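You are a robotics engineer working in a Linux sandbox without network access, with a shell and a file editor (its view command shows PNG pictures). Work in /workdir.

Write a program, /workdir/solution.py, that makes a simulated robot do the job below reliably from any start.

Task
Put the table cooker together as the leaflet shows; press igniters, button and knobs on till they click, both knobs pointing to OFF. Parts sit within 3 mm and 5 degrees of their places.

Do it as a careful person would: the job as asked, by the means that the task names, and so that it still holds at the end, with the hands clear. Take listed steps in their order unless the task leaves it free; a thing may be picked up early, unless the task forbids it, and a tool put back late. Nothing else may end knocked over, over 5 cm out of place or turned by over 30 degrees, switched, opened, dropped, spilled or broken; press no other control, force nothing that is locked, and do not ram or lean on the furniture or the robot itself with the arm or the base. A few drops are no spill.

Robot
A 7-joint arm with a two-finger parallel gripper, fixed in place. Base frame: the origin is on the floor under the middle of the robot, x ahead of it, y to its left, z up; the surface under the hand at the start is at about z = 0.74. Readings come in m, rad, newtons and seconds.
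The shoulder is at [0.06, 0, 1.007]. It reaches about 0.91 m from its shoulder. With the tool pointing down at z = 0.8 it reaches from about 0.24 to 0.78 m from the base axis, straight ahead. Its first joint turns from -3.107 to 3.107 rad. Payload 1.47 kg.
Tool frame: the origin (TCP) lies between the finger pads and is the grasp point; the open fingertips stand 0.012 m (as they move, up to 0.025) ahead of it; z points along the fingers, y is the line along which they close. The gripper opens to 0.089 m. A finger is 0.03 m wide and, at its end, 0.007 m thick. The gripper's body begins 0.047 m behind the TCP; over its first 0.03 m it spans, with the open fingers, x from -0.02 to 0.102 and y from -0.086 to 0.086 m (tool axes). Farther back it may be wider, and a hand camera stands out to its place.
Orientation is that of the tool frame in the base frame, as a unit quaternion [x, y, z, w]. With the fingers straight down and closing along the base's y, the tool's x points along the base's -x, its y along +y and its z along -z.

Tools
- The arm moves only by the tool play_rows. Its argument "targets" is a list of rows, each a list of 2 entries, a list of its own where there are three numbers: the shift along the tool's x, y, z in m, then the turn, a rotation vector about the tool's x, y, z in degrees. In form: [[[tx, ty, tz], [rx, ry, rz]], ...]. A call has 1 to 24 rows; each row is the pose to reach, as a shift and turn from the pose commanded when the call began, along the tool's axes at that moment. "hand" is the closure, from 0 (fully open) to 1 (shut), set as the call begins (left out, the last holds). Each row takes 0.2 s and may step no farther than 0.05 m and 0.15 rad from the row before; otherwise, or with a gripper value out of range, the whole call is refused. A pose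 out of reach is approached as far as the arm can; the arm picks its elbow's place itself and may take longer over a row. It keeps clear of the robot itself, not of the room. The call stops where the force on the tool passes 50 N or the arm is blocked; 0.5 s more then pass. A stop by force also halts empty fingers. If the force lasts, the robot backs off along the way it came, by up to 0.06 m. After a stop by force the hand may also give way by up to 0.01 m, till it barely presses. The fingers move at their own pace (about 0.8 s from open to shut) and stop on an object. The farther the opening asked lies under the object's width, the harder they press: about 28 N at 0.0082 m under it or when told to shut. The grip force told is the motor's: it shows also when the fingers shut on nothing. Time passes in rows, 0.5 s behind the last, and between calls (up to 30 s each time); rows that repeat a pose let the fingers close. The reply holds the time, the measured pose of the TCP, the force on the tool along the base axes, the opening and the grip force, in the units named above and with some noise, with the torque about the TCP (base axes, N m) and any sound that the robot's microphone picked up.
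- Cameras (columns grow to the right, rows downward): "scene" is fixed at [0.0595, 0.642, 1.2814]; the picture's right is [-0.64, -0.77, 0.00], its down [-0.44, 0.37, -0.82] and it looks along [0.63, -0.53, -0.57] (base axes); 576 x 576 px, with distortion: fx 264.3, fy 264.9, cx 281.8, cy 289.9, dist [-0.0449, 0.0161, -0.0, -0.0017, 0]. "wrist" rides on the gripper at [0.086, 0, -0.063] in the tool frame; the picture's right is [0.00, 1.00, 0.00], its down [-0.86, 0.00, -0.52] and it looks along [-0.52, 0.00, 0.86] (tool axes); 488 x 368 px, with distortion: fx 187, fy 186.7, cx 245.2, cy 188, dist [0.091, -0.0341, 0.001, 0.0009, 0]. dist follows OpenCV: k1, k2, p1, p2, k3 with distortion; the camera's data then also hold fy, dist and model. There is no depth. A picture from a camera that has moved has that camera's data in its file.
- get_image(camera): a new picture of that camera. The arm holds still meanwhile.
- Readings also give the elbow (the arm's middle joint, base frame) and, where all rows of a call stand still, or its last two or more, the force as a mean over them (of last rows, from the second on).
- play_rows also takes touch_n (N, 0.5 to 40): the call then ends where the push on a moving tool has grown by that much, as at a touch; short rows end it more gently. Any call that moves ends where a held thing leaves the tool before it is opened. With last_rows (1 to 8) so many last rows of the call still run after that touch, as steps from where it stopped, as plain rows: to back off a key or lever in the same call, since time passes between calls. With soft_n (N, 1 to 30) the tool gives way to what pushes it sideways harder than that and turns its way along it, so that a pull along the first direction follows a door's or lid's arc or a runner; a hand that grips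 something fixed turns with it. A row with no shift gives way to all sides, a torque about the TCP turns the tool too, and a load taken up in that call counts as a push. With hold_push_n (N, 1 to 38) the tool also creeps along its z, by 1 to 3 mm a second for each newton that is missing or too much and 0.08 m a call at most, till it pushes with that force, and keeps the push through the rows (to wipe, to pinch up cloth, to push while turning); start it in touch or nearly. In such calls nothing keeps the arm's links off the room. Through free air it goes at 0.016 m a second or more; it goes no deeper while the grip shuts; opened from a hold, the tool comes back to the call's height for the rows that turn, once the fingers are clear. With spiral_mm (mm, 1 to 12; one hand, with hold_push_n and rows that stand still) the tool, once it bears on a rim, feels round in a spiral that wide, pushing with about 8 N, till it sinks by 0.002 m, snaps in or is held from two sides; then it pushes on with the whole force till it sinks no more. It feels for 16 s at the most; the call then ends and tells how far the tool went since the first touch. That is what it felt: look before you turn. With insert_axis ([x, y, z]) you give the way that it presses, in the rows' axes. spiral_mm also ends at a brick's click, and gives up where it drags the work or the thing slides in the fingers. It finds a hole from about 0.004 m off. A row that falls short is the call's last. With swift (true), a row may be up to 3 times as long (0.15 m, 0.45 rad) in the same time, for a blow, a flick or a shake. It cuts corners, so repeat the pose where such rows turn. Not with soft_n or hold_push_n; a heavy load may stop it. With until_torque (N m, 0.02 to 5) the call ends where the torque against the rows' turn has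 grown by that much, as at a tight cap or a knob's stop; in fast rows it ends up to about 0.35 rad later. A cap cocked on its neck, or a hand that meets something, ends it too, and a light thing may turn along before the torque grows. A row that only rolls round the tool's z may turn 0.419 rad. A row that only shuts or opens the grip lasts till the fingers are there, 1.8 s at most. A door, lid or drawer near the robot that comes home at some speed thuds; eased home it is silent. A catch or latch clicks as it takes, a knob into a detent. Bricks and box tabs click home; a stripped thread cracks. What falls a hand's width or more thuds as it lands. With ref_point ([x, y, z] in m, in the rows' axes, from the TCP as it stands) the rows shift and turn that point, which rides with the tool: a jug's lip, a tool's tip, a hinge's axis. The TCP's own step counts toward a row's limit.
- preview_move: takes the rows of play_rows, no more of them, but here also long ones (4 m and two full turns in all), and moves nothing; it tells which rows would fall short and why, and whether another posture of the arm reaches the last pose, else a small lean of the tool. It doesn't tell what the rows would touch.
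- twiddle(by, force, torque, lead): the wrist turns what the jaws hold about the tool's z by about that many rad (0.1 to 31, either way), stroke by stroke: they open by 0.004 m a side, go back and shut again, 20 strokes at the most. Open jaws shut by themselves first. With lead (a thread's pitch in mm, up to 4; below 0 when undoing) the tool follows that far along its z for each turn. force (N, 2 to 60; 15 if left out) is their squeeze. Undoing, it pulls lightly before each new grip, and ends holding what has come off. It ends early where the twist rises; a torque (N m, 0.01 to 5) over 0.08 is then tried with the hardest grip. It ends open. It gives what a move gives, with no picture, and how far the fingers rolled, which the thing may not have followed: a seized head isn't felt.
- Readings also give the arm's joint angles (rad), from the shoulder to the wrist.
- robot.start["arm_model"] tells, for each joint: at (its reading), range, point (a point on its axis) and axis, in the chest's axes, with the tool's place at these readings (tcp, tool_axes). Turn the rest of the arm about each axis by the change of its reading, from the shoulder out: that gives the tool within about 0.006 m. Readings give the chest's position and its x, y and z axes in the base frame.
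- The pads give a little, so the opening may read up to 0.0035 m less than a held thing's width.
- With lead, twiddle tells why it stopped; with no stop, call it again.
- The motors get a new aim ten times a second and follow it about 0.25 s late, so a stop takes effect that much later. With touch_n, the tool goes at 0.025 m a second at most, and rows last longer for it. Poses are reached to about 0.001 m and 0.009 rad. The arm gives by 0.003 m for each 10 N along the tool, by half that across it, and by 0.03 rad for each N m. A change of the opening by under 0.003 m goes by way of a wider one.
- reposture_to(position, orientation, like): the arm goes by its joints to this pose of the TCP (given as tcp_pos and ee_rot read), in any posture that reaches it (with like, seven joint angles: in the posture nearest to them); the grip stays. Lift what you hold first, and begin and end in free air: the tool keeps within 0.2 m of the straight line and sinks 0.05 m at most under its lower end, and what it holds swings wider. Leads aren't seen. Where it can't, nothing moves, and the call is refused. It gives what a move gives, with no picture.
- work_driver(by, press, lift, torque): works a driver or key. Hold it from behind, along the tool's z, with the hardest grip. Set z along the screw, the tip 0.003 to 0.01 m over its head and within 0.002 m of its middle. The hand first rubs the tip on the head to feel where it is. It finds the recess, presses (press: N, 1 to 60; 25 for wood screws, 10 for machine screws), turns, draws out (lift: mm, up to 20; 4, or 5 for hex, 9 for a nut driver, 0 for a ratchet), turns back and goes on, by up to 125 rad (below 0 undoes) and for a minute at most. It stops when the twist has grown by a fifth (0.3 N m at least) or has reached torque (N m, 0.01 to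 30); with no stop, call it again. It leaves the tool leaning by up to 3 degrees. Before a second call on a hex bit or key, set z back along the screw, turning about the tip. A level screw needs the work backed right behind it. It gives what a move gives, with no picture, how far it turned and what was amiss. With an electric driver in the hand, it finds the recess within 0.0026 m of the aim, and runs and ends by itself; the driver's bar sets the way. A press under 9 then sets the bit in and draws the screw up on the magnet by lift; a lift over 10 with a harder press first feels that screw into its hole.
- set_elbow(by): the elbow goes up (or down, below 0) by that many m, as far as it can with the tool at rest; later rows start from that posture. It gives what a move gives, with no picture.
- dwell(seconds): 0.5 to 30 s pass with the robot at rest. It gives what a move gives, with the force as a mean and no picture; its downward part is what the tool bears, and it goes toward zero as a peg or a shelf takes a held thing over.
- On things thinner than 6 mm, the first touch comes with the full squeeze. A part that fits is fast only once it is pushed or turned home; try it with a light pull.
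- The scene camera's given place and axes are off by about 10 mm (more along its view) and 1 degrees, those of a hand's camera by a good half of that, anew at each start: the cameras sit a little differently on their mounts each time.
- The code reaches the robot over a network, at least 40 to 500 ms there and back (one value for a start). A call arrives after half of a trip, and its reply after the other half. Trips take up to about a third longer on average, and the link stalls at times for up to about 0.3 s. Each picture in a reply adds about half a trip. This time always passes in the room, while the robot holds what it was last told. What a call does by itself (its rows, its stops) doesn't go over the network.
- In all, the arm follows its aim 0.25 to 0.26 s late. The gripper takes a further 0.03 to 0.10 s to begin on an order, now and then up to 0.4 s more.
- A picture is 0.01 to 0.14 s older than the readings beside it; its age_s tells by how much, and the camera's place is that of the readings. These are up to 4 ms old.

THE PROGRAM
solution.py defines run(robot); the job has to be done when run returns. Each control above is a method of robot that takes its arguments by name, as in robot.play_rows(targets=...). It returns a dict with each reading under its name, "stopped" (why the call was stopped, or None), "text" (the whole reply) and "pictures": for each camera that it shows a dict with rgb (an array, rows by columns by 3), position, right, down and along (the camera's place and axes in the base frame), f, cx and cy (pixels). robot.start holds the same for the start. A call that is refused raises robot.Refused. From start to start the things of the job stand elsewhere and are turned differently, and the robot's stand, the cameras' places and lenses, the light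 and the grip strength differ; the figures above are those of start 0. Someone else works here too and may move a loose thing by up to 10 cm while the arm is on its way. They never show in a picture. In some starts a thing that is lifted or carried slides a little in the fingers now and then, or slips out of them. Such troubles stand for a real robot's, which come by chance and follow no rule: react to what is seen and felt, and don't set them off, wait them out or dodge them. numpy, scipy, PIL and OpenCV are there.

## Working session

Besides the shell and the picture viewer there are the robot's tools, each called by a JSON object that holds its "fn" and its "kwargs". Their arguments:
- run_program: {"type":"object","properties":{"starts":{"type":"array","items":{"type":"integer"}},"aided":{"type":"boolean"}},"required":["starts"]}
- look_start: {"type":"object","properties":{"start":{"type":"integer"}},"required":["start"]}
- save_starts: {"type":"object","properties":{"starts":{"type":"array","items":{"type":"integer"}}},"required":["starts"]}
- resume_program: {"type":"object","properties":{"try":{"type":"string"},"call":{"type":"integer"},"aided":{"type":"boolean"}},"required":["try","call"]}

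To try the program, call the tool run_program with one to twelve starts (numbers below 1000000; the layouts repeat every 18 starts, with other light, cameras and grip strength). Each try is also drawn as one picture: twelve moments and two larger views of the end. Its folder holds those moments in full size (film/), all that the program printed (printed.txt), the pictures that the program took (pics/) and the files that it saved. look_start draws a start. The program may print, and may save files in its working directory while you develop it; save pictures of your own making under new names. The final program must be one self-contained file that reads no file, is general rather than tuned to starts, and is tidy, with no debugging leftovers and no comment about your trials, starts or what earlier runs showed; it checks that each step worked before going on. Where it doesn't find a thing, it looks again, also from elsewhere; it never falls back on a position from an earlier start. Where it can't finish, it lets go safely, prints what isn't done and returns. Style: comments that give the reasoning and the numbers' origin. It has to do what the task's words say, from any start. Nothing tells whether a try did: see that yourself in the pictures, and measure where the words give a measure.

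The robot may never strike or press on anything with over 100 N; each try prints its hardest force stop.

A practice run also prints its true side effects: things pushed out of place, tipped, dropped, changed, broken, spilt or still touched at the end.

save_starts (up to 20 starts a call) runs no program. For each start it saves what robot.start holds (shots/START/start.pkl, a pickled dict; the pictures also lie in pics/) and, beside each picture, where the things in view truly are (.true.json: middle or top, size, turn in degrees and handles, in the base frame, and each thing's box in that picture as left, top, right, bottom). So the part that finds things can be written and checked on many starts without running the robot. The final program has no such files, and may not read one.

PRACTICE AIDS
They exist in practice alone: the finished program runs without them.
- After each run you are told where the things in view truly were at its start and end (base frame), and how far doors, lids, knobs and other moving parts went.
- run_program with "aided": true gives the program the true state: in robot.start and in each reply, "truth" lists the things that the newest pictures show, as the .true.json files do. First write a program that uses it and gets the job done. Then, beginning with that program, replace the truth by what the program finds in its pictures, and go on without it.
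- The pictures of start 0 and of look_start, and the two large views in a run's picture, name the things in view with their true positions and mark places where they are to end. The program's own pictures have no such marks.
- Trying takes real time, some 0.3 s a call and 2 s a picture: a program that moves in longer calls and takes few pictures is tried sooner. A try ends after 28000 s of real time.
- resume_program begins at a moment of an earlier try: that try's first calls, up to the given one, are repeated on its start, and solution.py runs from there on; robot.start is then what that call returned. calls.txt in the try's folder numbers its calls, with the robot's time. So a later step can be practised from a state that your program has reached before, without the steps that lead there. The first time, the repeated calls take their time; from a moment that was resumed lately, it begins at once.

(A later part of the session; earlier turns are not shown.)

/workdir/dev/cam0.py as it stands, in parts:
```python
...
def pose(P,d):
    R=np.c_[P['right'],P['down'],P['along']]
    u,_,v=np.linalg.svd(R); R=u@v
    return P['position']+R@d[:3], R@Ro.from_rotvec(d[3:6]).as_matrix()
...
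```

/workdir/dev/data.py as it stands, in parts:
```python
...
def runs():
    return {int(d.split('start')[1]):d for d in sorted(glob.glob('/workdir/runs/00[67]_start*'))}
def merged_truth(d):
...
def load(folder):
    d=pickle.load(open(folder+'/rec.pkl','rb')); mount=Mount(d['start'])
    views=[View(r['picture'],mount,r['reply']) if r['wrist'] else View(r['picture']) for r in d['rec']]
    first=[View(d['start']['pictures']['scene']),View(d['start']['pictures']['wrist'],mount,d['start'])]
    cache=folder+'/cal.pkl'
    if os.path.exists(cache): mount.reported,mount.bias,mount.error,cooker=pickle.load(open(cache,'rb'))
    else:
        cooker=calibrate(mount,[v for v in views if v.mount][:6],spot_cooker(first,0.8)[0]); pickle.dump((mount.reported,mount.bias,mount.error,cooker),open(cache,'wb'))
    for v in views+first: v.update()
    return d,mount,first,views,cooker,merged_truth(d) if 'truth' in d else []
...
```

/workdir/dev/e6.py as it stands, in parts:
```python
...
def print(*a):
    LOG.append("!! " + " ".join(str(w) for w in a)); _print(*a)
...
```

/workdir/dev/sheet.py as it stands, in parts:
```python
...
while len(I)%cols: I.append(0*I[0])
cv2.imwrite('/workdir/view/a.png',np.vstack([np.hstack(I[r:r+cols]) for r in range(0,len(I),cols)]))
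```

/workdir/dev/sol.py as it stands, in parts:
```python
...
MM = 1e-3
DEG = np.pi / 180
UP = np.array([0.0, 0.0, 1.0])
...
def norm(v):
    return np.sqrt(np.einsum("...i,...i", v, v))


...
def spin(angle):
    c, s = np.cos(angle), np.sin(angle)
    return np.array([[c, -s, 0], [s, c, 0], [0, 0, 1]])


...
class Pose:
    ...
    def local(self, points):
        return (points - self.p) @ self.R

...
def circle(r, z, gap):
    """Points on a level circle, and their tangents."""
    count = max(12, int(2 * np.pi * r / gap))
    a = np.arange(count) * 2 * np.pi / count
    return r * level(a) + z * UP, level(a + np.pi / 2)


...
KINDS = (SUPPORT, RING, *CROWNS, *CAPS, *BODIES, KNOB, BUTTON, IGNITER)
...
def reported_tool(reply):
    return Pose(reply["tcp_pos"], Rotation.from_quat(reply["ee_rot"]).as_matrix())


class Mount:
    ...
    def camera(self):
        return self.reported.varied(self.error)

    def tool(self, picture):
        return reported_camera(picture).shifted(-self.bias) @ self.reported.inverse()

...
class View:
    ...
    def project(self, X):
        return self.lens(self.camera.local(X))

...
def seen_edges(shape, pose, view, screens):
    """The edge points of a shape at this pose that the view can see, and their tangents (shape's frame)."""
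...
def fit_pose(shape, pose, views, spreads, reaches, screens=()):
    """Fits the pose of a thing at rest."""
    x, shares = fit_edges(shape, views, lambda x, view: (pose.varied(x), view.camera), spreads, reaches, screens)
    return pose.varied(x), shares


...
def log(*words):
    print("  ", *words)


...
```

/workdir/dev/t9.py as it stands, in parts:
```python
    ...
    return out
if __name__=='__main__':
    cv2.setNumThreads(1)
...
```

{"fn": "run_program", "kwargs": {"starts": [0,1,2,3,4,5,7,10], "aided": true}}

```text
start 0: the program ran to its end; ended at 601 s after 409 calls; force stops 0; side effects: none; picture: runs/010_start0/film.png
truly, at the start (base frame, m): table cooker middle [0.555, 0.184, 0.774], turned -90.0 degrees; drip ring middle [0.637, 0.599, 0.754], turned 127.0 degrees; large burner body middle [0.753, 0.441, 0.753], turned 37.0 degrees; large flame crown middle [0.51, 0.428, 0.754], turned 52.0 degrees; large flame cap middle [0.369, 0.232, 0.746], turned 174.0 degrees; pan support middle [0.463, 0.567, 0.769], turned 97.0 degrees; drip ring middle [0.711, -0.159, 0.754], turned 173.0 degrees; small burner body middle [0.485, -0.141, 0.761], turned -30.0 degrees; small flame crown middle [0.365, -0.075, 0.753], turned 0.0 degrees; small flame cap middle [0.482, -0.033, 0.754], turned -180.0 degrees; pan support middle [0.495, -0.275, 0.765], turned 151.0 degrees; igniter middle [0.36, 0.165, 0.75], turned 179.0 degrees; gas knob middle [0.357, 0.407, 0.759], turned 166.0 degrees; igniter middle [0.406, 0.119, 0.75], turned -65.0 degrees; gas knob middle [0.359, 0.02, 0.751], turned 146.0 degrees; spark button middle [0.373, 0.091, 0.747], turned 6.0 degrees
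truly, at the end (base frame, m): table cooker middle [0.555, 0.184, 0.774], turned -90.0 degrees; drip ring middle [0.571, 0.269, 0.795], turned 82.0 degrees; large burner body middle [0.57, 0.269, 0.799], turned 37.0 degrees; large flame crown middle [0.571, 0.27, 0.814], turned 37.0 degrees; large flame cap middle [0.571, 0.27, 0.82], turned -156.0 degrees; pan support middle [0.57, 0.269, 0.813], turned 0.0 degrees; drip ring middle [0.57, 0.1, 0.795], turned -171.0 degrees; small burner body middle [0.57, 0.099, 0.799], turned 0.0 degrees; small flame crown middle [0.57, 0.098, 0.814], turned 15.0 degrees; small flame cap middle [0.57, 0.097, 0.82], turned -101.0 degrees; pan support middle [0.569, 0.1, 0.813], turned 180.0 degrees; igniter middle [0.541, 0.099, 0.797], turned -122.0 degrees; gas knob middle [0.466, 0.269, 0.811], turned -90.0 degrees; igniter middle [0.541, 0.269, 0.797], turned -141.0 degrees; gas knob middle [0.466, 0.099, 0.811], turned -90.0 degrees; spark button middle [0.466, 0.184, 0.808], turned 7.0 degrees
left igniter: it didn't look as before
The small burner body is no longer where it was seen; looking around.
left drip ring: things had moved
large flame cap: the fingers met something on their way down
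calls 409 time 600.6 1088 cpu 104

start 1: the program ran to its end; ended at 188 s after 80 calls; force stops 0; side effects: ringcooker igniter0 is still touched; picture: runs/010_start1/film.png
truly, at the start (base frame, m): table cooker middle [0.455, 0.034, 0.774], turned -90.0 degrees; drip ring middle [0.54, 0.399, 0.754], turned -90.0 degrees; large burner body middle [0.505, 0.282, 0.761], turned 83.0 degrees; large flame crown middle [0.671, 0.39, 0.746], turned -124.0 degrees; large flame cap middle [0.417, 0.264, 0.754], turned -90.0 degrees; pan support middle [0.338, 0.464, 0.765], turned -22.0 degrees; drip ring middle [0.622, -0.334, 0.754], turned -125.0 degrees; small burner body middle [0.689, -0.217, 0.753], turned 68.0 degrees; small flame crown middle [0.466, -0.209, 0.754], turned 35.0 degrees; small flame cap middle [0.497, -0.387, 0.754], turned -56.0 degrees; pan support middle [0.328, -0.405, 0.765], turned -82.0 degrees; igniter middle [0.257, 0.171, 0.75], turned -17.0 degrees; gas knob middle [0.264, 0.218, 0.757], turned -130.0 degrees; gas knob middle [0.282, -0.091, 0.751], turned -115.0 degrees; spark button middle [0.298, 0.078, 0.747], turned -173.0 degrees; table cooker leaflet middle [0.745, 0.047, 0.873], turned -86.0 degrees
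truly, at the end (base frame, m): table cooker middle [0.453, 0.037, 0.774], turned -89.0 degrees; drip ring middle [0.54, 0.399, 0.754], turned -90.0 degrees; large burner body middle [0.505, 0.282, 0.761], turned 83.0 degrees; large flame crown middle [0.671, 0.39, 0.746], turned -124.0 degrees; large flame cap middle [0.417, 0.264, 0.754], turned -90.0 degrees; pan support middle [0.338, 0.464, 0.765], turned -22.0 degrees; drip ring middle [0.622, -0.334, 0.754], turned -125.0 degrees; small flame crown middle [0.466, -0.209, 0.754], turned 35.0 degrees; small flame cap middle [0.497, -0.387, 0.754], turned -56.0 degrees; pan support middle [0.328, -0.405, 0.765], turned -82.0 degrees; igniter middle [0.442, 0.113, 0.82], turned 17.0 degrees; gas knob middle [0.264, 0.218, 0.757], turned -130.0 degrees; gas knob middle [0.282, -0.091, 0.751], turned -115.0 degrees; spark button middle [0.298, 0.078, 0.747], turned -173.0 degrees; green prep board middle [0.445, 0.349, 0.747], turned -90.0 degrees; table cooker leaflet middle [0.745, 0.047, 0.873], turned -86.0 degrees
left igniter: it didn't go into its place
Traceback (most recent call last):
  File "solution.py", line 1808, in run
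    _run(robot)
    ~~~~^^^^^^^
  File "solution.py", line 1765, in run
    job.assemble(seat)
    ~~~~~~~~~~~~^^^^^^
  File "solution.py", line 1752, in assemble
    self.recover(trouble)
    ~~~~~~~~~~~~^^^^^^^^^
  File "solution.py", line 1740, in recover
    raise trouble
  File "solution.py", line 1746, in assemble
    if self.fit(seat, tried):
       ~~~~~~~~^^^^^^^^^^^^^
  File "solution.py", line 1721, in fit
    raise Trouble("it didn't go into its place")
<run_path>.Trouble: it didn't go into its place

calls 80 time 187.9 471 cpu 60

start 2: the program ran to its end; ended at 619 s after 398 calls; force stops 0; side effects: none; picture: runs/010_start2/film.png
truly, at the start (base frame, m): table cooker middle [0.455, 0.134, 0.774], turned -90.0 degrees; drip ring middle [0.565, 0.591, 0.753], turned 148.0 degrees; large burner body middle [0.52, 0.439, 0.761], turned 94.0 degrees; large flame crown middle [0.722, 0.377, 0.746], turned -92.0 degrees; large flame cap middle [0.444, 0.397, 0.754], turned -36.0 degrees; pan support middle [0.333, 0.553, 0.769], turned 21.0 degrees; drip ring middle [0.596, -0.221, 0.754], turned -127.0 degrees; small burner body middle [0.379, -0.081, 0.761], turned 158.0 degrees; small flame crown middle [0.286, 0.212, 0.746], turned 95.0 degrees; small flame cap middle [0.286, -0.023, 0.746], turned 126.0 degrees; pan support middle [0.405, -0.267, 0.769], turned 71.0 degrees; igniter middle [0.378, 0.386, 0.758], turned 86.0 degrees; gas knob middle [0.248, 0.405, 0.751], turned 81.0 degrees; igniter middle [0.408, -0.145, 0.758], turned -113.0 degrees; gas knob middle [0.271, 0.085, 0.751], turned -160.0 degrees; spark button middle [0.484, -0.119, 0.755], turned 100.0 degrees
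truly, at the end (base frame, m): table cooker middle [0.455, 0.134, 0.774], turned -90.0 degrees; drip ring middle [0.469, 0.218, 0.795], turned 117.0 degrees; large flame crown middle [0.469, 0.219, 0.814], turned -37.0 degrees; large flame cap middle [0.468, 0.219, 0.82], turned -52.0 degrees; pan support middle [0.471, 0.219, 0.813], turned 0.0 degrees; drip ring middle [0.469, 0.05, 0.795], turned -98.0 degrees; small burner body middle [0.47, 0.049, 0.799], turned 173.0 degrees; small flame crown middle [0.47, 0.05, 0.814], turned 80.0 degrees; small flame cap middle [0.47, 0.05, 0.82], turned 6.0 degrees; pan support middle [0.47, 0.049, 0.813], turned 90.0 degrees; igniter middle [0.441, 0.219, 0.797], turned 130.0 degrees; gas knob middle [0.366, 0.049, 0.811], turned -90.0 degrees; igniter middle [0.441, 0.049, 0.797], turned 7.0 degrees; gas knob middle [0.366, 0.219, 0.811], turned -90.0 degrees; spark button middle [0.366, 0.134, 0.808], turned 144.0 degrees; green prep board middle [0.445, 0.449, 0.747], turned -90.0 degrees
small flame cap: the fingers met something on their way down
small flame cap: the fingers met something on their way down
calls 398 time 618.5 1168 cpu 98

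start 3: the program ran to its end; ended at 558 s after 373 calls; force stops 0; side effects: none; picture: runs/010_start3/film.png
truly, at the start (base frame, m): table cooker middle [0.333, 0.381, 0.774], turned -45.0 degrees; drip ring middle [0.192, 0.73, 0.754], turned 31.0 degrees; large burner body middle [0.13, 0.353, 0.753], turned 22.0 degrees; large flame crown middle [0.139, 0.603, 0.754], turned -80.0 degrees; large flame cap middle [0.078, 0.527, 0.754], turned 71.0 degrees; pan support middle [-0.07, 0.632, 0.765], turned 28.0 degrees; drip ring middle [0.691, 0.163, 0.754], turned -90.0 degrees; small burner body middle [0.656, 0.305, 0.759], turned 92.0 degrees; small flame crown middle [0.556, 0.245, 0.754], turned 91.0 degrees; small flame cap middle [0.263, 0.202, 0.746], turned -180.0 degrees; pan support middle [0.539, 0.005, 0.765], turned -97.0 degrees; igniter middle [0.18, 0.281, 0.75], turned 157.0 degrees; gas knob middle [0.05, 0.429, 0.759], turned 27.0 degrees; igniter middle [0.215, 0.269, 0.75], turned 164.0 degrees; gas knob middle [0.47, 0.207, 0.759], turned -82.0 degrees; spark button middle [0.329, 0.109, 0.747], turned 58.0 degrees
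truly, at the end (base frame, m): table cooker middle [0.333, 0.381, 0.774], turned -45.0 degrees; drip ring middle [0.282, 0.452, 0.795], turned 75.0 degrees; large flame crown middle [0.283, 0.452, 0.814], turned -109.0 degrees; large flame cap middle [0.283, 0.452, 0.82], turned 41.0 degrees; pan support middle [0.283, 0.452, 0.813], turned -45.0 degrees; drip ring middle [0.403, 0.332, 0.795], turned -58.0 degrees; small burner body middle [0.403, 0.332, 0.799], turned 93.0 degrees; small flame crown middle [0.404, 0.333, 0.814], turned 108.0 degrees; small flame cap middle [0.404, 0.332, 0.82], turned -179.0 degrees; pan support middle [0.403, 0.332, 0.813], turned -45.0 degrees; igniter middle [0.383, 0.311, 0.797], turned 54.0 degrees; gas knob middle [0.21, 0.378, 0.811], turned -45.0 degrees; igniter middle [0.263, 0.431, 0.797], turned -120.0 degrees; gas knob middle [0.33, 0.258, 0.811], turned -45.0 degrees; spark button middle [0.27, 0.318, 0.808], turned 86.0 degrees; green prep board middle [0.103, 0.597, 0.747], turned -45.0 degrees
calls 373 time 557.8 1084 cpu 97

start 4: the program ran to its end; ended at 571 s after 386 calls; force stops 0; side effects: none; picture: runs/010_start4/film.png
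truly, at the start (base frame, m): table cooker middle [0.555, 0.084, 0.774], turned -90.0 degrees; drip ring middle [0.739, 0.435, 0.752], turned 42.0 degrees; large burner body middle [0.662, 0.313, 0.761], turned 90.0 degrees; large flame crown middle [0.384, 0.077, 0.746], turned -167.0 degrees; large flame cap middle [0.517, 0.314, 0.754], turned -90.0 degrees; pan support middle [0.397, 0.52, 0.765], turned 77.0 degrees; drip ring middle [0.647, -0.367, 0.754], turned 104.0 degrees; small burner body middle [0.696, -0.258, 0.761], turned -116.0 degrees; small flame crown middle [0.596, -0.223, 0.754], turned -107.0 degrees; small flame cap middle [0.522, -0.156, 0.754], turned -61.0 degrees; pan support middle [0.461, -0.353, 0.769], turned -13.0 degrees; igniter middle [0.544, 0.48, 0.758], turned -107.0 degrees; gas knob middle [0.441, 0.29, 0.759], turned -60.0 degrees; igniter middle [0.401, -0.067, 0.75], turned 130.0 degrees; gas knob middle [0.441, -0.147, 0.759], turned -72.0 degrees; spark button middle [0.36, -0.035, 0.747], turned 160.0 degrees
truly, at the end (base frame, m): table cooker middle [0.555, 0.084, 0.774], turned -90.0 degrees; drip ring middle [0.569, 0.0, 0.795], turned 26.0 degrees; large flame crown middle [0.571, 0.169, 0.814], turned -167.0 degrees; large flame cap middle [0.57, 0.169, 0.82], turned -120.0 degrees; pan support middle [0.569, -0.001, 0.813], turned 0.0 degrees; drip ring middle [0.57, 0.169, 0.795], turned 163.0 degrees; small burner body middle [0.57, -0.001, 0.799], turned -102.0 degrees; small flame crown middle [0.571, -0.001, 0.814], turned -76.0 degrees; small flame cap middle [0.571, -0.001, 0.82], turned -46.0 degrees; pan support middle [0.57, 0.17, 0.813], turned 0.0 degrees; igniter middle [0.541, -0.001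, 0.797], turned 117.0 degrees; gas knob middle [0.466, 0.169, 0.811], turned -91.0 degrees; igniter middle [0.541, 0.169, 0.796], turned -116.0 degrees; gas knob middle [0.466, -0.001, 0.811], turned -91.0 degrees; spark button middle [0.466, 0.084, 0.808], turned 174.0 degrees; green prep board middle [0.545, 0.399, 0.747], turned -90.0 degrees
calls 386 time 570.5 1050 cpu 98

start 5: the program ran to its end; ended at 363 s after 224 calls; force stops 0; side effects: ringcooker crown1 is still touched; picture: runs/010_start5/film.png
truly, at the start (base frame, m): table cooker middle [0.505, 0.134, 0.774], turned -90.0 degrees; drip ring middle [0.567, 0.607, 0.752], turned 164.0 degrees; large burner body middle [0.609, 0.408, 0.761], turned -60.0 degrees; large flame crown middle [0.353, 0.57, 0.754], turned -2.0 degrees; large flame cap middle [0.623, 0.485, 0.754], turned -178.0 degrees; pan support middle [0.341, 0.422, 0.769], turned -51.0 degrees; drip ring middle [0.68, -0.232, 0.753], turned 75.0 degrees; small burner body middle [0.543, -0.122, 0.761], turned 129.0 degrees; small flame crown middle [0.562, -0.29, 0.754], turned 21.0 degrees; small flame cap middle [0.467, -0.096, 0.754], turned -90.0 degrees; pan support middle [0.444, -0.314, 0.765], turned 85.0 degrees; igniter middle [0.36, 0.163, 0.75], turned 78.0 degrees; gas knob middle [0.315, 0.214, 0.751], turned 111.0 degrees; igniter middle [0.576, -0.212, 0.758], turned 57.0 degrees; gas knob middle [0.322, 0.08, 0.751], turned -127.0 degrees; spark button middle [0.357, -0.004, 0.747], turned 166.0 degrees
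truly, at the end (base frame, m): table cooker middle [0.505, 0.134, 0.774], turned -90.0 degrees; drip ring middle [0.52, 0.22, 0.795], turned 133.0 degrees; large burner body middle [0.52, 0.22, 0.799], turned -60.0 degrees; large flame crown middle [0.52, 0.221, 0.814], turned 45.0 degrees; large flame cap middle [0.623, 0.485, 0.754], turned -178.0 degrees; pan support middle [0.341, 0.422, 0.769], turned -51.0 degrees; drip ring middle [0.52, 0.049, 0.795], turned 105.0 degrees; small burner body middle [0.519, 0.049, 0.8], turned 137.0 degrees; small flame crown middle [0.528, 0.05, 0.817], turned 104.0 degrees; small flame cap middle [0.467, -0.096, 0.754], turned -90.0 degrees; pan support middle [0.444, -0.314, 0.765], turned 85.0 degrees; igniter middle [0.491, 0.219, 0.797], turned -13.0 degrees; gas knob middle [0.315, 0.214, 0.751], turned 111.0 degrees; gas knob middle [0.322, 0.08, 0.751], turned -127.0 degrees; spark button middle [0.357, -0.004, 0.747], turned 166.0 degrees; yellow prep board middle [0.495, -0.181, 0.747], turned -90.0 degrees
left igniter: it didn't look as before
small flame crown: the arm fell short of its aim
40, in recover
    raise trouble
  File "solution.py", line 1746, in assemble
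    if self.fit(seat, tried):
       ~~~~~~~~^^^^^^^^^^^^^
  File "solution.py", line 1720, in fit
    if not any(self.insert(seat, plan) for _ in range(3)):
           ~~~^^^^^^^^^^^^^^^^^^^^^^^^^^^^^^^^^^^^^^^^^^^
  File "solution.py", line 1720, in <genexpr>
    if not any(self.insert(seat, plan) for _ in range(3)):
               ~~~~~~~~~~~^^^^^^^^^^^^
  File "solution.py", line 1642, in insert
    arm.follow(arm.rows_to(over, 0.01))
    ~~~~~~~~~~^^^^^^^^^^^^^^^^^^^^^^^^^
  File "solution.py", line 824, in follow
    raise NoWay("the arm fell short of its aim")
<run_path>.NoWay: the arm fell short of its aim

calls 224 time 363.2 732 cpu 83

start 7: the program ran to its end; ended at 714 s after 391 calls; force stops 0; side effects: none; picture: runs/010_start7/film.png
truly, at the start (base frame, m): table cooker middle [0.368, 0.416, 0.774], turned -45.0 degrees; drip ring middle [0.11, 0.746, 0.754], turned -174.0 degrees; large burner body middle [0.149, 0.341, 0.753], turned 153.0 degrees; large flame crown middle [0.219, 0.621, 0.754], turned -151.0 degrees; large flame cap middle [0.117, 0.523, 0.754], turned 135.0 degrees; pan support middle [-0.02, 0.597, 0.765], turned 35.0 degrees; drip ring middle [0.745, 0.159, 0.754], turned 146.0 degrees; small burner body middle [0.721, 0.38, 0.753], turned 55.0 degrees; small flame crown middle [0.343, 0.204, 0.746], turned -125.0 degrees; small flame cap middle [0.482, 0.195, 0.754], turned 46.0 degrees; pan support middle [0.581, 0.053, 0.769], turned 67.0 degrees; igniter middle [0.099, 0.412, 0.75], turned -87.0 degrees; gas knob middle [0.065, 0.44, 0.755], turned 32.0 degrees; igniter middle [0.239, 0.301, 0.75], turned -61.0 degrees; gas knob middle [0.558, 0.296, 0.759], turned 172.0 degrees; spark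 button middle [0.3, 0.244, 0.747], turned 166.0 degrees
truly, at the end (base frame, m): table cooker middle [0.368, 0.416, 0.774], turned -45.0 degrees; drip ring middle [0.319, 0.486, 0.795], turned -115.0 degrees; large flame crown middle [0.319, 0.488, 0.814], turned -166.0 degrees; large flame cap middle [0.319, 0.488, 0.82], turned 105.0 degrees; pan support middle [0.318, 0.487, 0.813], turned -45.0 degrees; drip ring middle [0.438, 0.368, 0.795], turned -139.0 degrees; small burner body middle [0.439, 0.367, 0.799], turned 69.0 degrees; small flame crown middle [0.439, 0.368, 0.814], turned -110.0 degrees; small flame cap middle [0.439, 0.367, 0.82], turned 61.0 degrees; pan support middle [0.439, 0.367, 0.813], turned 135.0 degrees; igniter middle [0.419, 0.347, 0.797], turned -117.0 degrees; gas knob middle [0.245, 0.414, 0.811], turned -45.0 degrees; igniter middle [0.299, 0.467, 0.798], turned 20.0 degrees; gas knob middle [0.365, 0.293, 0.811], turned -45.0 degrees; spark button middle [0.305, 0.353, 0.808], turned 167.0 degrees; yellow prep board middle [0.584, 0.187, 0.747], turned -45.0 degrees
calls 391 time 712.9 1173 cpu 95

start 10: the program ran to its end; ended at 608 s after 382 calls; force stops 0; side effects: none; picture: runs/010_start10/film.png
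truly, at the start (base frame, m): table cooker middle [0.455, 0.034, 0.774], turned -90.0 degrees; drip ring middle [0.591, 0.484, 0.753], turned 3.0 degrees; large burner body middle [0.447, 0.42, 0.761], turned 3.0 degrees; large flame crown middle [0.679, 0.363, 0.746], turned -98.0 degrees; large flame cap middle [0.287, 0.14, 0.746], turned -2.0 degrees; pan support middle [0.298, 0.427, 0.765], turned 109.0 degrees; drip ring middle [0.606, -0.354, 0.754], turned 89.0 degrees; small burner body middle [0.671, -0.247, 0.753], turned 13.0 degrees; small flame crown middle [0.284, -0.053, 0.746], turned 156.0 degrees; small flame cap middle [0.417, -0.196, 0.754], turned -90.0 degrees; pan support middle [0.383, -0.375, 0.769], turned -21.0 degrees; igniter middle [0.357, 0.242, 0.758], turned -10.0 degrees; gas knob middle [0.254, 0.222, 0.751], turned -64.0 degrees; gas knob middle [0.528, -0.248, 0.759], turned -66.0 degrees; spark button middle [0.325, -0.193, 0.755], turned -123.0 degrees; yellow prep board middle [0.445, -0.281, 0.747], turned -90.0 degrees
truly, at the end (base frame, m): table cooker middle [0.455, 0.034, 0.774], turned -90.0 degrees; drip ring middle [0.469, 0.118, 0.795], turned -39.0 degrees; large burner body middle [0.47, 0.118, 0.799], turned -30.0 degrees; large flame crown middle [0.47, 0.118, 0.814], turned -85.0 degrees; large flame cap middle [0.471, 0.118, 0.82], turned -3.0 degrees; pan support middle [0.471, -0.051, 0.813], turned 90.0 degrees; drip ring middle [0.469, -0.051, 0.795], turned 120.0 degrees; small burner body middle [0.469, -0.05, 0.799], turned 27.0 degrees; small flame crown middle [0.47, -0.051, 0.814], turned 170.0 degrees; small flame cap middle [0.47, -0.051, 0.82], turned -60.0 degrees; pan support middle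 [0.47, 0.118, 0.813], turned 0.0 degrees; igniter middle [0.441, 0.119, 0.798], turned 9.0 degrees; gas knob middle [0.366, 0.119, 0.811], turned -90.0 degrees; igniter middle [0.441, -0.051, 0.797], turned 103.0 degrees; gas knob middle [0.366, -0.051, 0.811], turned -90.0 degrees; spark button middle [0.366, 0.034, 0.808], turned -93.0 degrees
calls 382 time 607.5 1039 cpu 94
```

```bash
cd /workdir/runs; head -30 010_start1/log.txt | cut -c1-150; echo; grep -n -A12 "small flame crown" 010_start5/log.txt | head -16 | cut -c1-150; echo; grep -B4 -A3 "met something" 010_start0/log.txt 010_start2/log.txt -h| cut -c1-150; grep -h -B2 "didn't look" 010_start*/log.txt; grep -h -B1 "NOT SEATED" 010_start*/log.txt
```

```text
[41 p17 t104] left igniter direct R 0.31 tilt 0 lean 0 roll -0.1 -1.3
[43 p18 t108] hover [-0.  -0.1  0. ] 0 0.58 0.58 3
[47 p18 t114] grip 10.3 10.2 [-0.4  0.2 -0.2] [-0.3, 0.2, 0.7]
[51 p19 t119] in hand [0.56 0.71] [  8.   -0.1 -11.7] [ -0.1 -22.5  -0. ]
[51 p19 t119] cooker [0.1 0.5 0. ] [[0.95 0.5 ]]
[56 p19 t125] over [0.8 0.3 0.3] [-0.4 -0.9 -0.8]
[57 p19 t126] touch 13.5 drop 0.0 False
[58 p19 t143] spiral [ 2.1  0.5 13.1] False None
[61 p20 t146] in hand [0.63 0.77] [-10.   -0.   10.4] [  0.1 -16.4   0. ]
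[61 p20 t146] cooker [-1.8  2.6  0. ] [[0.98 0.45]]
[66 p20 t151] over [-0.2  0.1 -0. ] [-0.  -0.1 -0.3]
[67 p20 t153] touch 7.7 drop 0.0 False
[68 p20 t171] spiral [-0.4 -1.7  3.6] False None
[69 p20 t173] push [-0.6 -1.4  3.6] False [1.0, -1.5, 0.0]
[72 p21 t176] in hand [0.69 0.52] [-0.7 -0.1 -0.1] [-0.  -0.3 -0. ]
[72 p21 t176] cooker [ 0.  -0.2  0. ] [[0.92 0.42]]
[77 p21 t181] over [-0.   0.2 -0.6] [-0.3  0.  -0.2]
[78 p21 t183] touch 5.1 drop 0.0 False
[79 p21 t186] push [ 1.4 -2.5  3. ] False [0.4, -1.7, 0.3]
!! left igniter: it didn't go into its place
Traceback (most recent call last):
  File "solution.py", line 1808, in run
    _run(robot)
    ~~~~^^^^^^^
  File "solution.py", line 1765, in run
    job.assemble(seat)
    ~~~~~~~~~~~~^^^^^^
  File "solution.py", line 1752, in assemble
    self.recover(trouble)
    ~~~~~~~~~~~~^^^^^^^^^

63:[209 p43 t341] small flame crown direct R 0.63 tilt 8 lean 10 roll 0.8 0.1
64-[211 p44 t346] hover [-0.5 -0.  -0. ] 8 0.54 0.55 2
65-[218 p44 t354] grip 44.1 43.8 [ 0.4  0.2 -0.2] [-0.8, 0.2, -0.5]
66-[223 p45 t361] in hand [0.41 0.66] [ -8.8   0.1 -12.5] [ 0.  25.7 -0. ]
67-[223 p45 t361] cooker [-0.4 -0.2  0. ] [[0.9  0.45]]
68:!! small flame crown: the arm fell short of its aim
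69-Traceback (most recent call last):
70-  File "solution.py", line 1808, in run
71-    _run(robot)
72-    ~~~~^^^^^^^
73-  File "solution.py", line 1765, in run
74-    job.assemble(seat)
75-    ~~~~~~~~~~~~^^^^^^
76-  File "solution.py", line 1752, in assemble
77-    self.recover(trouble)
78-    ~~~~~~~~~~~~^^^^^^^^^

[237 p49 t370] seated [-1.8 -0.5  0.1] [-1.2  3.3  0. ] [0.7  0.59] 
[237 p49 t370] large flame cap direct R 0.44 tilt 0 lean 0 roll 0.1 -0.0
[239 p50 t374] hover [-0.2 -0.3  0. ] 0 0.85 0.82 3
[242 p50 t378] short by [-2.6  1.2  1.1]
!! large flame cap: the fingers met something on their way down
[243 p50 t380] large flame cap direct R 0.44 tilt 0 lean 0 roll 0.6 -0.0
[245 p51 t382] hover [0.  0.1 0.1] 0 0.85 0.83 3
[249 p51 t389] grip 57.6 57.6 [0.2 0.1 0.6] [-0.6, -0.1, -0.1]
--
[247 p46 t401] NOT SEATED
[247 p46 t401] small flame cap direct R 0.29 tilt 0 lean 20 roll -1.5 0.2
[249 p47 t406] hover [ 0.1 -0.1  0. ] 0 0.83 0.86 3
[255 p47 t412] short by [ -0.4  -0.1 -22.6]
!! small flame cap: the fingers met something on their way down
[256 p47 t414] small flame cap direct R 0.29 tilt 0 lean 20 roll 1.6 0.1
[259 p48 t423] hover [-0. -0. -0.] 0 0.83 0.89 3
[264 p48 t429] short by [ -0.9   0.7 -12.7]
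!! small flame cap: the fingers met something on their way down
[265 p48 t430] small flame cap direct R 0.29 tilt 0 lean 30 roll -1.5 0.1
[268 p49 t442] hover [-0.1 -0.1  0.1] 0 0.83 0.75 3
[273 p49 t449] grip 45.6 45.6 [ 0.  -0.2  0.5] [0.5, 0.0, 0.1]
[34 p17 t90] left igniter direct R 0.42 tilt 0 lean 0 roll 0.3 -1.1
[36 p18 t93] hover [-0.8 -0.1 -0. ] 0 0.63 0.13 1
!! left igniter: it didn't look as before
--
[36 p17 t92] left igniter direct R 0.39 tilt 0 lean 0 roll 0.5 -1.1
[38 p18 t96] hover [ 3.5  0.2 -0. ] 0 0.66 0.0 1
!! left igniter: it didn't look as before
[291 p56 t442] seated [-3.5  1.2  0. ] [0.6 1.  0. ] [0.41 0.65] 
[291 p56 t442] NOT SEATED
--
[247 p46 t401] seated [-3.1 -2.9  0. ] [ 0.7  0.9 -0. ] [0.39 0.73] 
[247 p46 t401] NOT SEATED
--
[286 p51 t467] seated [ 1.4 -2.5  0. ] [0. 2. 0.] [0.51 0.74] 
[286 p51 t467] NOT SEATED
```

```bash
cd /workdir/dev; cat > held.py <<'EOF'
from data import *
import sys
# held.py run:idx ... -> crops + truth of the thing nearest the TCP in the tool frame
I=[]
for a in sys.argv[1:]:
    f,i=a.split(':'); i=int(i); d=pickle.load(open('/workdir/runs/'+f+'/rec.pkl','rb')); r=d['rec'][i]; tool=reported_tool(r['reply'])
    T=[t for n,t in d['truth'] if n==i]
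    if T:
        t=min(T[-1],key=lambda t:norm(np.array(t['centre'])-tool.p)); print(a,t['name'],np.round(tool.local(np.array(t['centre']))/MM,1),'tilt',t.get('tilt'),'w',r['reply']['width'])
    im=(255*(r['rgb'][...,::-1]/255.)**0.7).astype('u1')[130:330,145:345]
    I.append(cv2.resize(im,(500,500),interpolation=cv2.INTER_CUBIC))
cv2.imwrite('/workdir/view/a.png',np.hstack(I))
EOF
python3 held.py 010_start1:18 010_start1:19 010_start1:20 010_start5:44
```

```text
010_start1:18 igniter [ 1.   0.4 22.9] tilt 1 w 0.0103
010_start1:19 igniter [ 0.8  0.1 20.8] tilt 27 w 0.01
010_start1:20 igniter [ 0.4  0.2 20.1] tilt 40 w 0.01
010_start5:44 small flame crown [ 5.   0.1 22.7] tilt 8 w 0.0441
```

View /workdir/view/a.png

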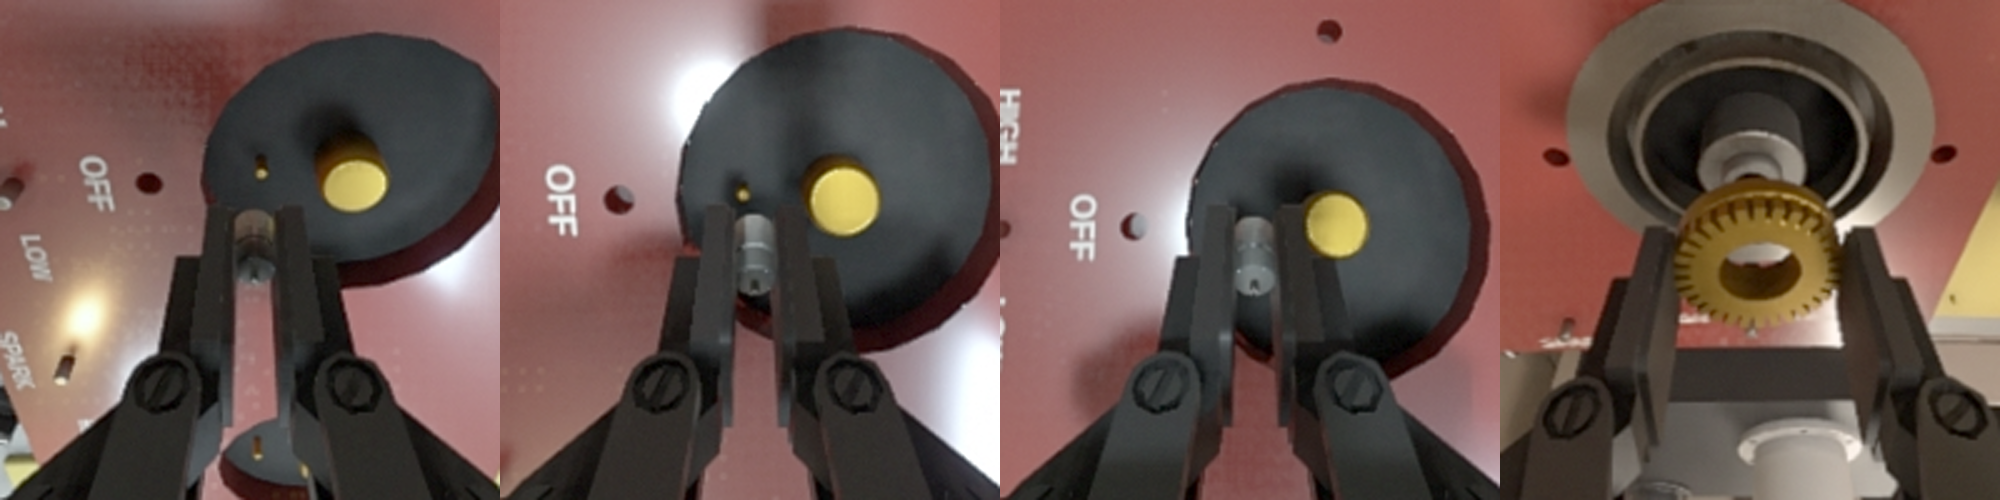

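```bash
cd /workdir/runs; python3 - <<'EOF'
import glob,re,collections
D=collections.defaultdict(list)
for f in sorted(glob.glob('010_start*/log.txt')):
    s=f.split('start')[1].split('/')[0]
    for l in open(f):
        m=re.match(r'\[\d+ p(\d+) t\d+\] (.*) (direct|halt)',l)
        if m: name=m.group(2).replace('left ','').replace('right ','')
        m=re.match(r'\[\d+ p(\d+) t\d+\] (in hand|touch|spiral|push|seated) (.*)',l)
        if m: D[m.group(2),name].append((s,int(m.group(1))-1,m.group(3)))
import numpy as np
num=lambda t:[float(x) for x in re.findall(r'-?\d+\.?\d*',t)]
for (w,n),L in D.items():
    if w=='in hand':
        A=np.array([num(x[2]) for x in L]); print(w,n,len(A),'share',A[:,0].min(),np.median(A[:,0]),'med',np.median(A[:,2:],0),'big:',[(x[0],x[1],num(x[2])[2:7:2]) for x,a in zip(L,A) if np.abs(a[2:5]).max()>2.2 or abs(a[6])>4])
for (w,n),L in D.items():
    if w=='touch': print(w,n,' '.join(f"{num(x[2])[0]}/{num(x[2])[1]:.0f}{'*' if 'True' in x[2] else ''}" for x in L))
for (w,n),L in D.items():
    if w in('spiral','push'): print(w,n,' '.join(f"{num(x[2])[2]}{'*' if 'True' in x[2] else ''}" for x in L))
EOF
python3 - <<'EOF'
import json
for t in json.load(open('/workdir/shots/0/pics/000_scene.true.json')) if False else []: pass
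import pickle
d=pickle.load(open('/workdir/runs/010_start0/rec.pkl','rb'))
seen=set()
for t in d['truth'][-1][1]:
    if t['name'] not in seen: seen.add(t['name']); print(t['name'],t['centre'],t['size'])
EOF
```

```text
in hand igniter 17 share 0.46 0.56 med [-0.4 -0.1 -0.1  0.   0.5  0. ] big: [('1', 18, [8.0, -11.7, -22.5]), ('1', 19, [-10.0, 10.4, -16.4])]
in hand drip ring 14 share 0.7 0.86 med [ 0.5   0.15 -0.25 -0.1   0.05  0.  ] big: []
in hand large burner body 7 share 0.56 0.68 med [ 0.5  0.1 -0.5  0.2 -0.3  0. ] big: []
in hand small burner body 7 share 0.63 0.69 med [-0.2  0.  -0.2  0.   0.   0. ] big: []
in hand large flame crown 7 share 0.41 0.54 med [ 0.   0.  -0.6  0.1 -0.5  0. ] big: []
in hand small flame crown 7 share 0.41 0.54 med [-0.6  0.1 -0.5 -0.1 -0.7  0. ] big: [('5', 44, [-8.8, -12.5, 25.7])]
in hand large flame cap 6 share 0.55 0.71 med [-0.4  -0.1  -0.3   0.15 -0.6   0.  ] big: []
in hand small flame cap 6 share 0.56 0.7050000000000001 med [-0.75 -0.05 -0.5   0.   -0.75  0.  ] big: []
in hand pan support 12 share 0.53 0.72 med [ 0.2  -0.05 -0.1   0.1   0.    0.3 ] big: [('4', 57, [3.2, 5.6, 6.1])]
in hand gas knob 12 share 0.6 0.685 med [-0.4   0.    0.1   0.4   0.15 -0.1 ] big: []
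in hand spark button 6 share 0.37 0.515 med [-1.1   0.1  -0.2   0.1   0.35  0.  ] big: []
touch igniter 9.0/0 9.3/0 13.5/0 7.7/0 5.1/0 8.6/0 0.2/0* 9.0/0 8.5/0 0.1/0* 8.9/0 1.1/0 -0.3/0* 9.1/0 8.7/0 9.1/0 0.2/0*
touch drip ring 7.8/8 6.8/6 5.4/6 6.5/6 8.1/8 5.9/6 5.6/6 5.9/6 7.4/6 8.8/8 7.4/8 5.4/6 5.4/6 7.5/6
touch large burner body 0.7/0 3.2/3 3.2/3 2.7/3 2.0/3 3.0/3 1.6/3
touch small burner body 2.4/0 0.8/0 0.7/0 14.9/0 2.7/0 14.3/0 0.4/0
touch large flame crown 1.5/0 1.3/0 6.9/0 1.4/0 1.4/0 0.7/0 1.5/0
touch small flame crown 1.5/0 1.1/0 0.8/0 6.0/0 1.3/0 0.9/0
touch large flame cap 2.8/0 8.5/0 8.4/0 2.5/0 3.2/0 2.9/0
touch small flame cap 8.5/0 2.5/0 2.8/0 2.6/0 2.9/0 2.7/0
touch pan support 1.8/0 3.6/0 1.0/0 0.9/0 1.5/0 1.0/0 0.4/0 1.1/0 0.9/0 0.9/0 1.2/0 1.1/0
touch gas knob 8.8/0 4.9/0 0.9/0* 0.5/0* 4.7/0 0.7/0* 0.2/0* 9.2/0 8.9/0 9.3/0 1.3/0* 7.8/0
touch spark button 7.1/0 8.6/0 9.0/0 9.5/0 8.4/0 9.2/0
spiral igniter 0.3* 0.4* 13.1 3.6 -0.0* -0.2* -0.5* -0.1* 0.2* -0.2* 0.1*
spiral small flame cap 2.8
spiral gas knob 1.4* 0.4* 0.8* 1.0* 0.4*
push gas knob 0.8* 0.6*
spiral spark button -0.0* 0.1* 0.4* -0.0* 0.1* 0.7*
push igniter 3.6 3.0 -0.1*
spiral large flame cap 2.7 2.6
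spiral large flame crown -4.3
spiral small burner body -0.7 -2.1
spiral small flame crown -1.3
table cooker [0.555, 0.184, 0.774] [0.34, 0.234, 0.069]
drip ring [0.571, 0.269, 0.795] [0.116, 0.113, 0.013]
large burner body [0.57, 0.269, 0.799] [0.042, 0.042, 0.027]
large flame crown [0.571, 0.27, 0.814] [0.056, 0.056, 0.012]
large flame cap [0.571, 0.27, 0.82] [0.058, 0.058, 0.012]
pan support [0.57, 0.269, 0.813] [0.135, 0.135, 0.042]
small burner body [0.57, 0.099, 0.799] [0.034, 0.034, 0.027]
small flame crown [0.57, 0.098, 0.814] [0.044, 0.044, 0.012]
small flame cap [0.57, 0.097, 0.82] [0.046, 0.046, 0.012]
igniter [0.541, 0.099, 0.797] [0.01, 0.01, 0.021]
gas knob [0.466, 0.269, 0.811] [0.032, 0.032, 0.022]
spark button [0.466, 0.184, 0.808] [0.02, 0.02, 0.015]
```

```bash
cd /workdir/dev; cat > ov.py <<'EOF'
from data import *
import sys,re
K={k.name:k for k in KINDS}
def entries(run,word):
    out=[]
    for l in open(f'/workdir/runs/{run}/log.txt'):
        m=re.match(r'\[\d+ p(\d+) t\d+\] (.*) (direct|halt)',l)
        if m: name=m.group(2).replace('left ','').replace('right ','')
        m=re.match(r'\[\d+ p(\d+) t\d+\] '+word,l)
        if m: out.append((name,int(m.group(1))-1))
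    return out
def truth_at(d,i,name,near):
    T=[t for n,T in d['truth'] if n==i for t in T if t['name']==name]
    return min(T,key=lambda t:norm(np.array(t['centre'])-near)) if T else None
def tile(v,kind,pose,px=400,over=True,half=None):
    c=v.project(pose(kind.shape.height/2*UP)); half=half or 1.35*max(kind.shape.radius,0.013)*190/norm(v.camera.p-pose.p)*1.1
    z=px/2/half; M=np.array([[z,0,px/2-z*c[0]],[0,z,px/2-z*c[1]]])
    im=cv2.warpAffine((255*(v.rgb[...,::-1]/255.)**0.6).astype('u1'),M,(px,px),flags=cv2.INTER_CUBIC)
    if over:
        P,_,_=seen_edges(kind.shape,pose,v,[])
        for q in v.project(pose(P)): cv2.circle(im,tuple(np.round(M@[*q,1]).astype(int)),1,(255,0,255),-1)
    return im
if __name__=='__main__':
    run=sys.argv[1]; d,mount,first,views,cooker,T=load('/workdir/runs/'+run); A=[];B=[]
    for name in sys.argv[2:]:
        i=[i for n,i in entries(run,'in hand') if n==name][0]; v=views[i]; k=K[name]
        t=truth_at(d,i,name,v.tool.p); pose=Pose(np.array(t['centre'])-t['size'][2]/2*UP,spin((t['yaw']+90)*DEG))
        p2,sh=fit_pose(k.shape,pose,[v],[0.001,0.001,0.0003,0.001,0.001,0.01],(2,1.5,1)); print(name,np.round((p2.p-pose.p)/MM,1),sh)
        A.append(tile(v,k,p2,over=False)); B.append(tile(v,k,p2))
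    cv2.imwrite('/workdir/view/a.png',np.vstack([np.hstack(A),np.hstack(B)]))
EOF
python3 ov.py 010_start10 "large flame crown" "small flame cap" igniter "spark button" "gas knob"
```

```text
large flame crown [-0.   0.1  0.1] [[0.55384615 0.96240602]]
small flame cap [0.3 0.3 0. ] [[0.72941176 1.        ]]
igniter [-0.4  0.1  0. ] [[0.56       0.84210526]]
spark button [-0.7  0.3  0.1] [[0.52380952 1.        ]]
gas knob [-0.6 -0.1 -0. ] [[0.68292683 0.78431373]]
```

View /workdir/view/a.png

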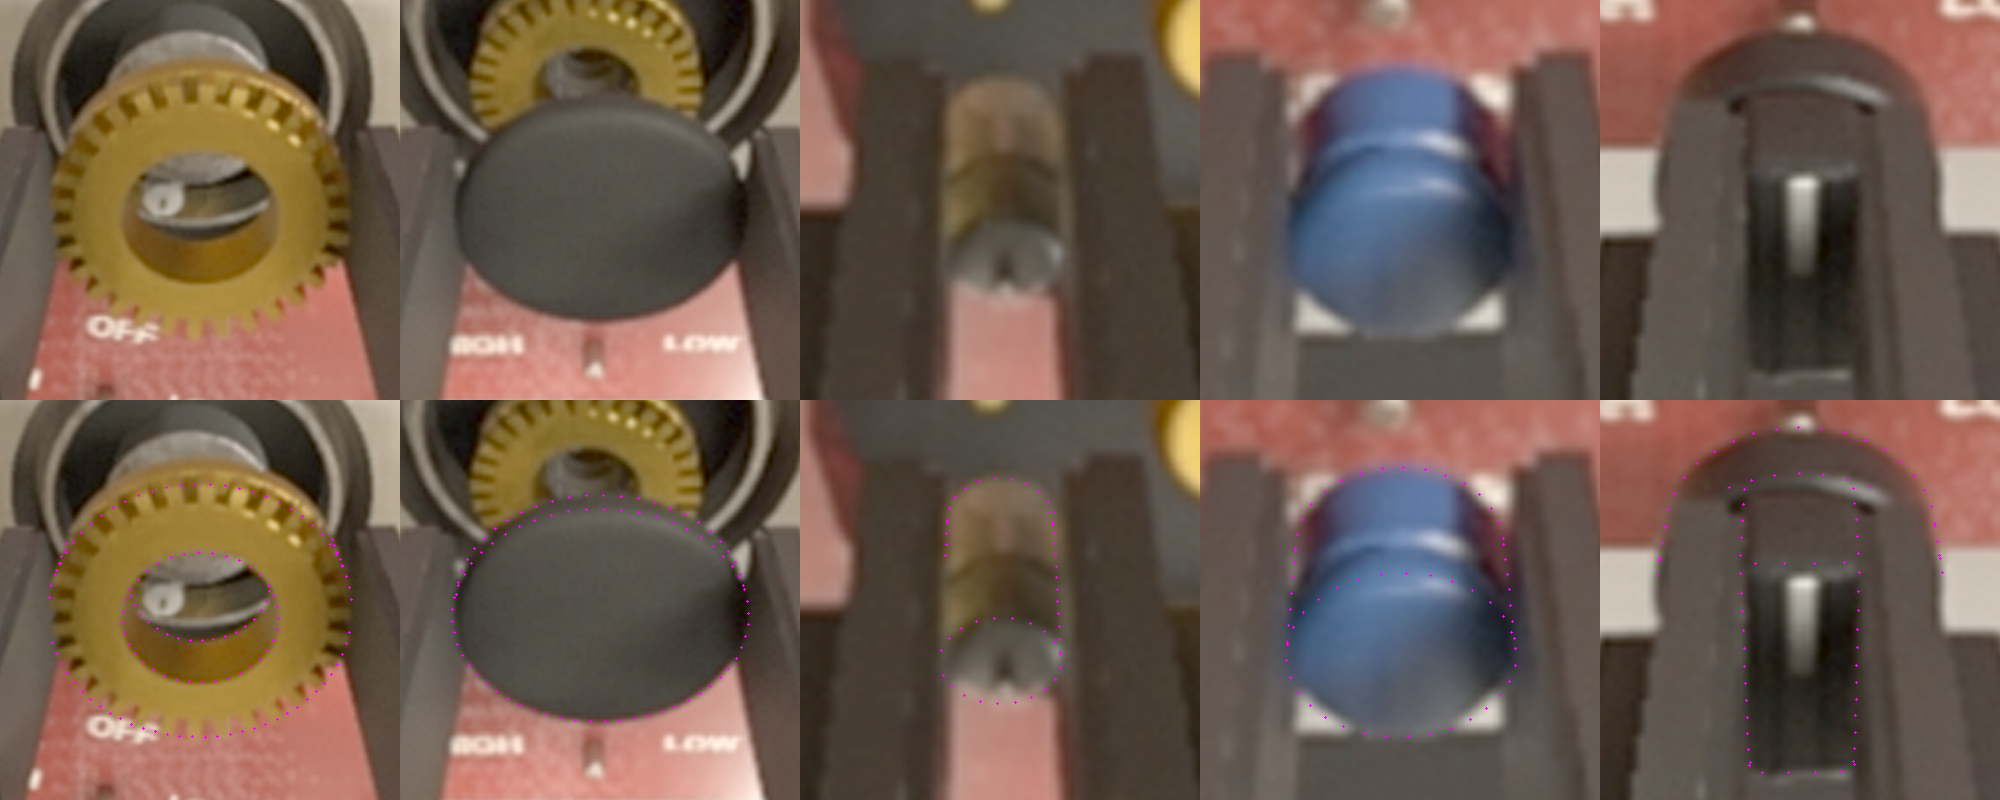

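```bash
cd /workdir/runs; sed -n '252,256p;262,265p' 010_start2/calls.txt | cut -c1-260; sed -n '241,243p' 010_start0/calls.txt | cut -c1-200; grep -B3 -A6 "\[ *3.2 " 010_start4/log.txt | cut -c1-140; cd ../dev; python3 held.py 010_start4:57 010_start2:46 010_start0:17 010_start5:17
```

```text
252 409.9 s play_rows
253 410.8 s play_rows
254 411.7 s play_rows
255 412.5 s play_rows
256 413.6 s play_rows
262 426.7 s play_rows
263 427.5 s play_rows
264 428.8 s play_rows
265 429.9 s play_rows
241 376.6 s play_rows
242 378.4 s play_rows
243 379.5 s play_rows
[296 p56 t450] right pan support direct R 0.65 tilt 3 lean 0 roll -0.3 -0.0
[298 p57 t455] hover [-0.4  0.6 -0. ] 5 0.53 0.7 3
[304 p57 t463] grip 5.9 5.6 [ 0.2 -0.4 -0.1] [-0.1, 0.2, -0.3]
[308 p58 t471] in hand [0.53 0.71] [3.2 0.  5.6] [0.2 6.1 0.4]
[308 p58 t471] cooker [-0.5  0.1  0. ] [[0.66 0.42]]
[313 p58 t477] over [0.4 0.1 0.3] [-0.2  0.1  0.1]
[314 p58 t480] touch 0.9 drop 0.0 False
[318 p59 t483] seated [ 0.2 -1.   0.1] [0.1 0.3 0.3] [0.73 0.73] 
[318 p59 t483] left gas knob direct R 0.53 tilt 0 lean 0 roll 0.1 0.4
[320 p60 t487] hover [-0.  -0.3  0. ] 0 0.52 0.54 3
--
[375 p67 t555] cooker [-0.1 -0.3  0. ] [[0.88 0.18]]
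[380 p67 t561] over [-0.3  1.3 -0.7] [-0.1 -0.2  0.1]
[381 p67 t562] touch 8.4 drop 0.0 False
[382 p67 t567] spiral [-1.9 -1.1  0.1] True stopped in row 4: it sank and bears again, or is held from t
[386 p68 t570] seated [-1.  -0.4  0. ] [ 0.2 -0.8  0. ] [0.86 0.84] 
010_start4:57 pan support [-48.8   0.1  37.5] tilt 7 w 0.0059
010_start2:46 small flame cap [-25.6  -0.3  75.9] tilt 0 w 0.0566
010_start0:17 igniter [-0.9  0.7 77.4] tilt 0 w 0.0215
010_start5:17 igniter [-0.2  1.  78.6] tilt 0 w 0.0212
```

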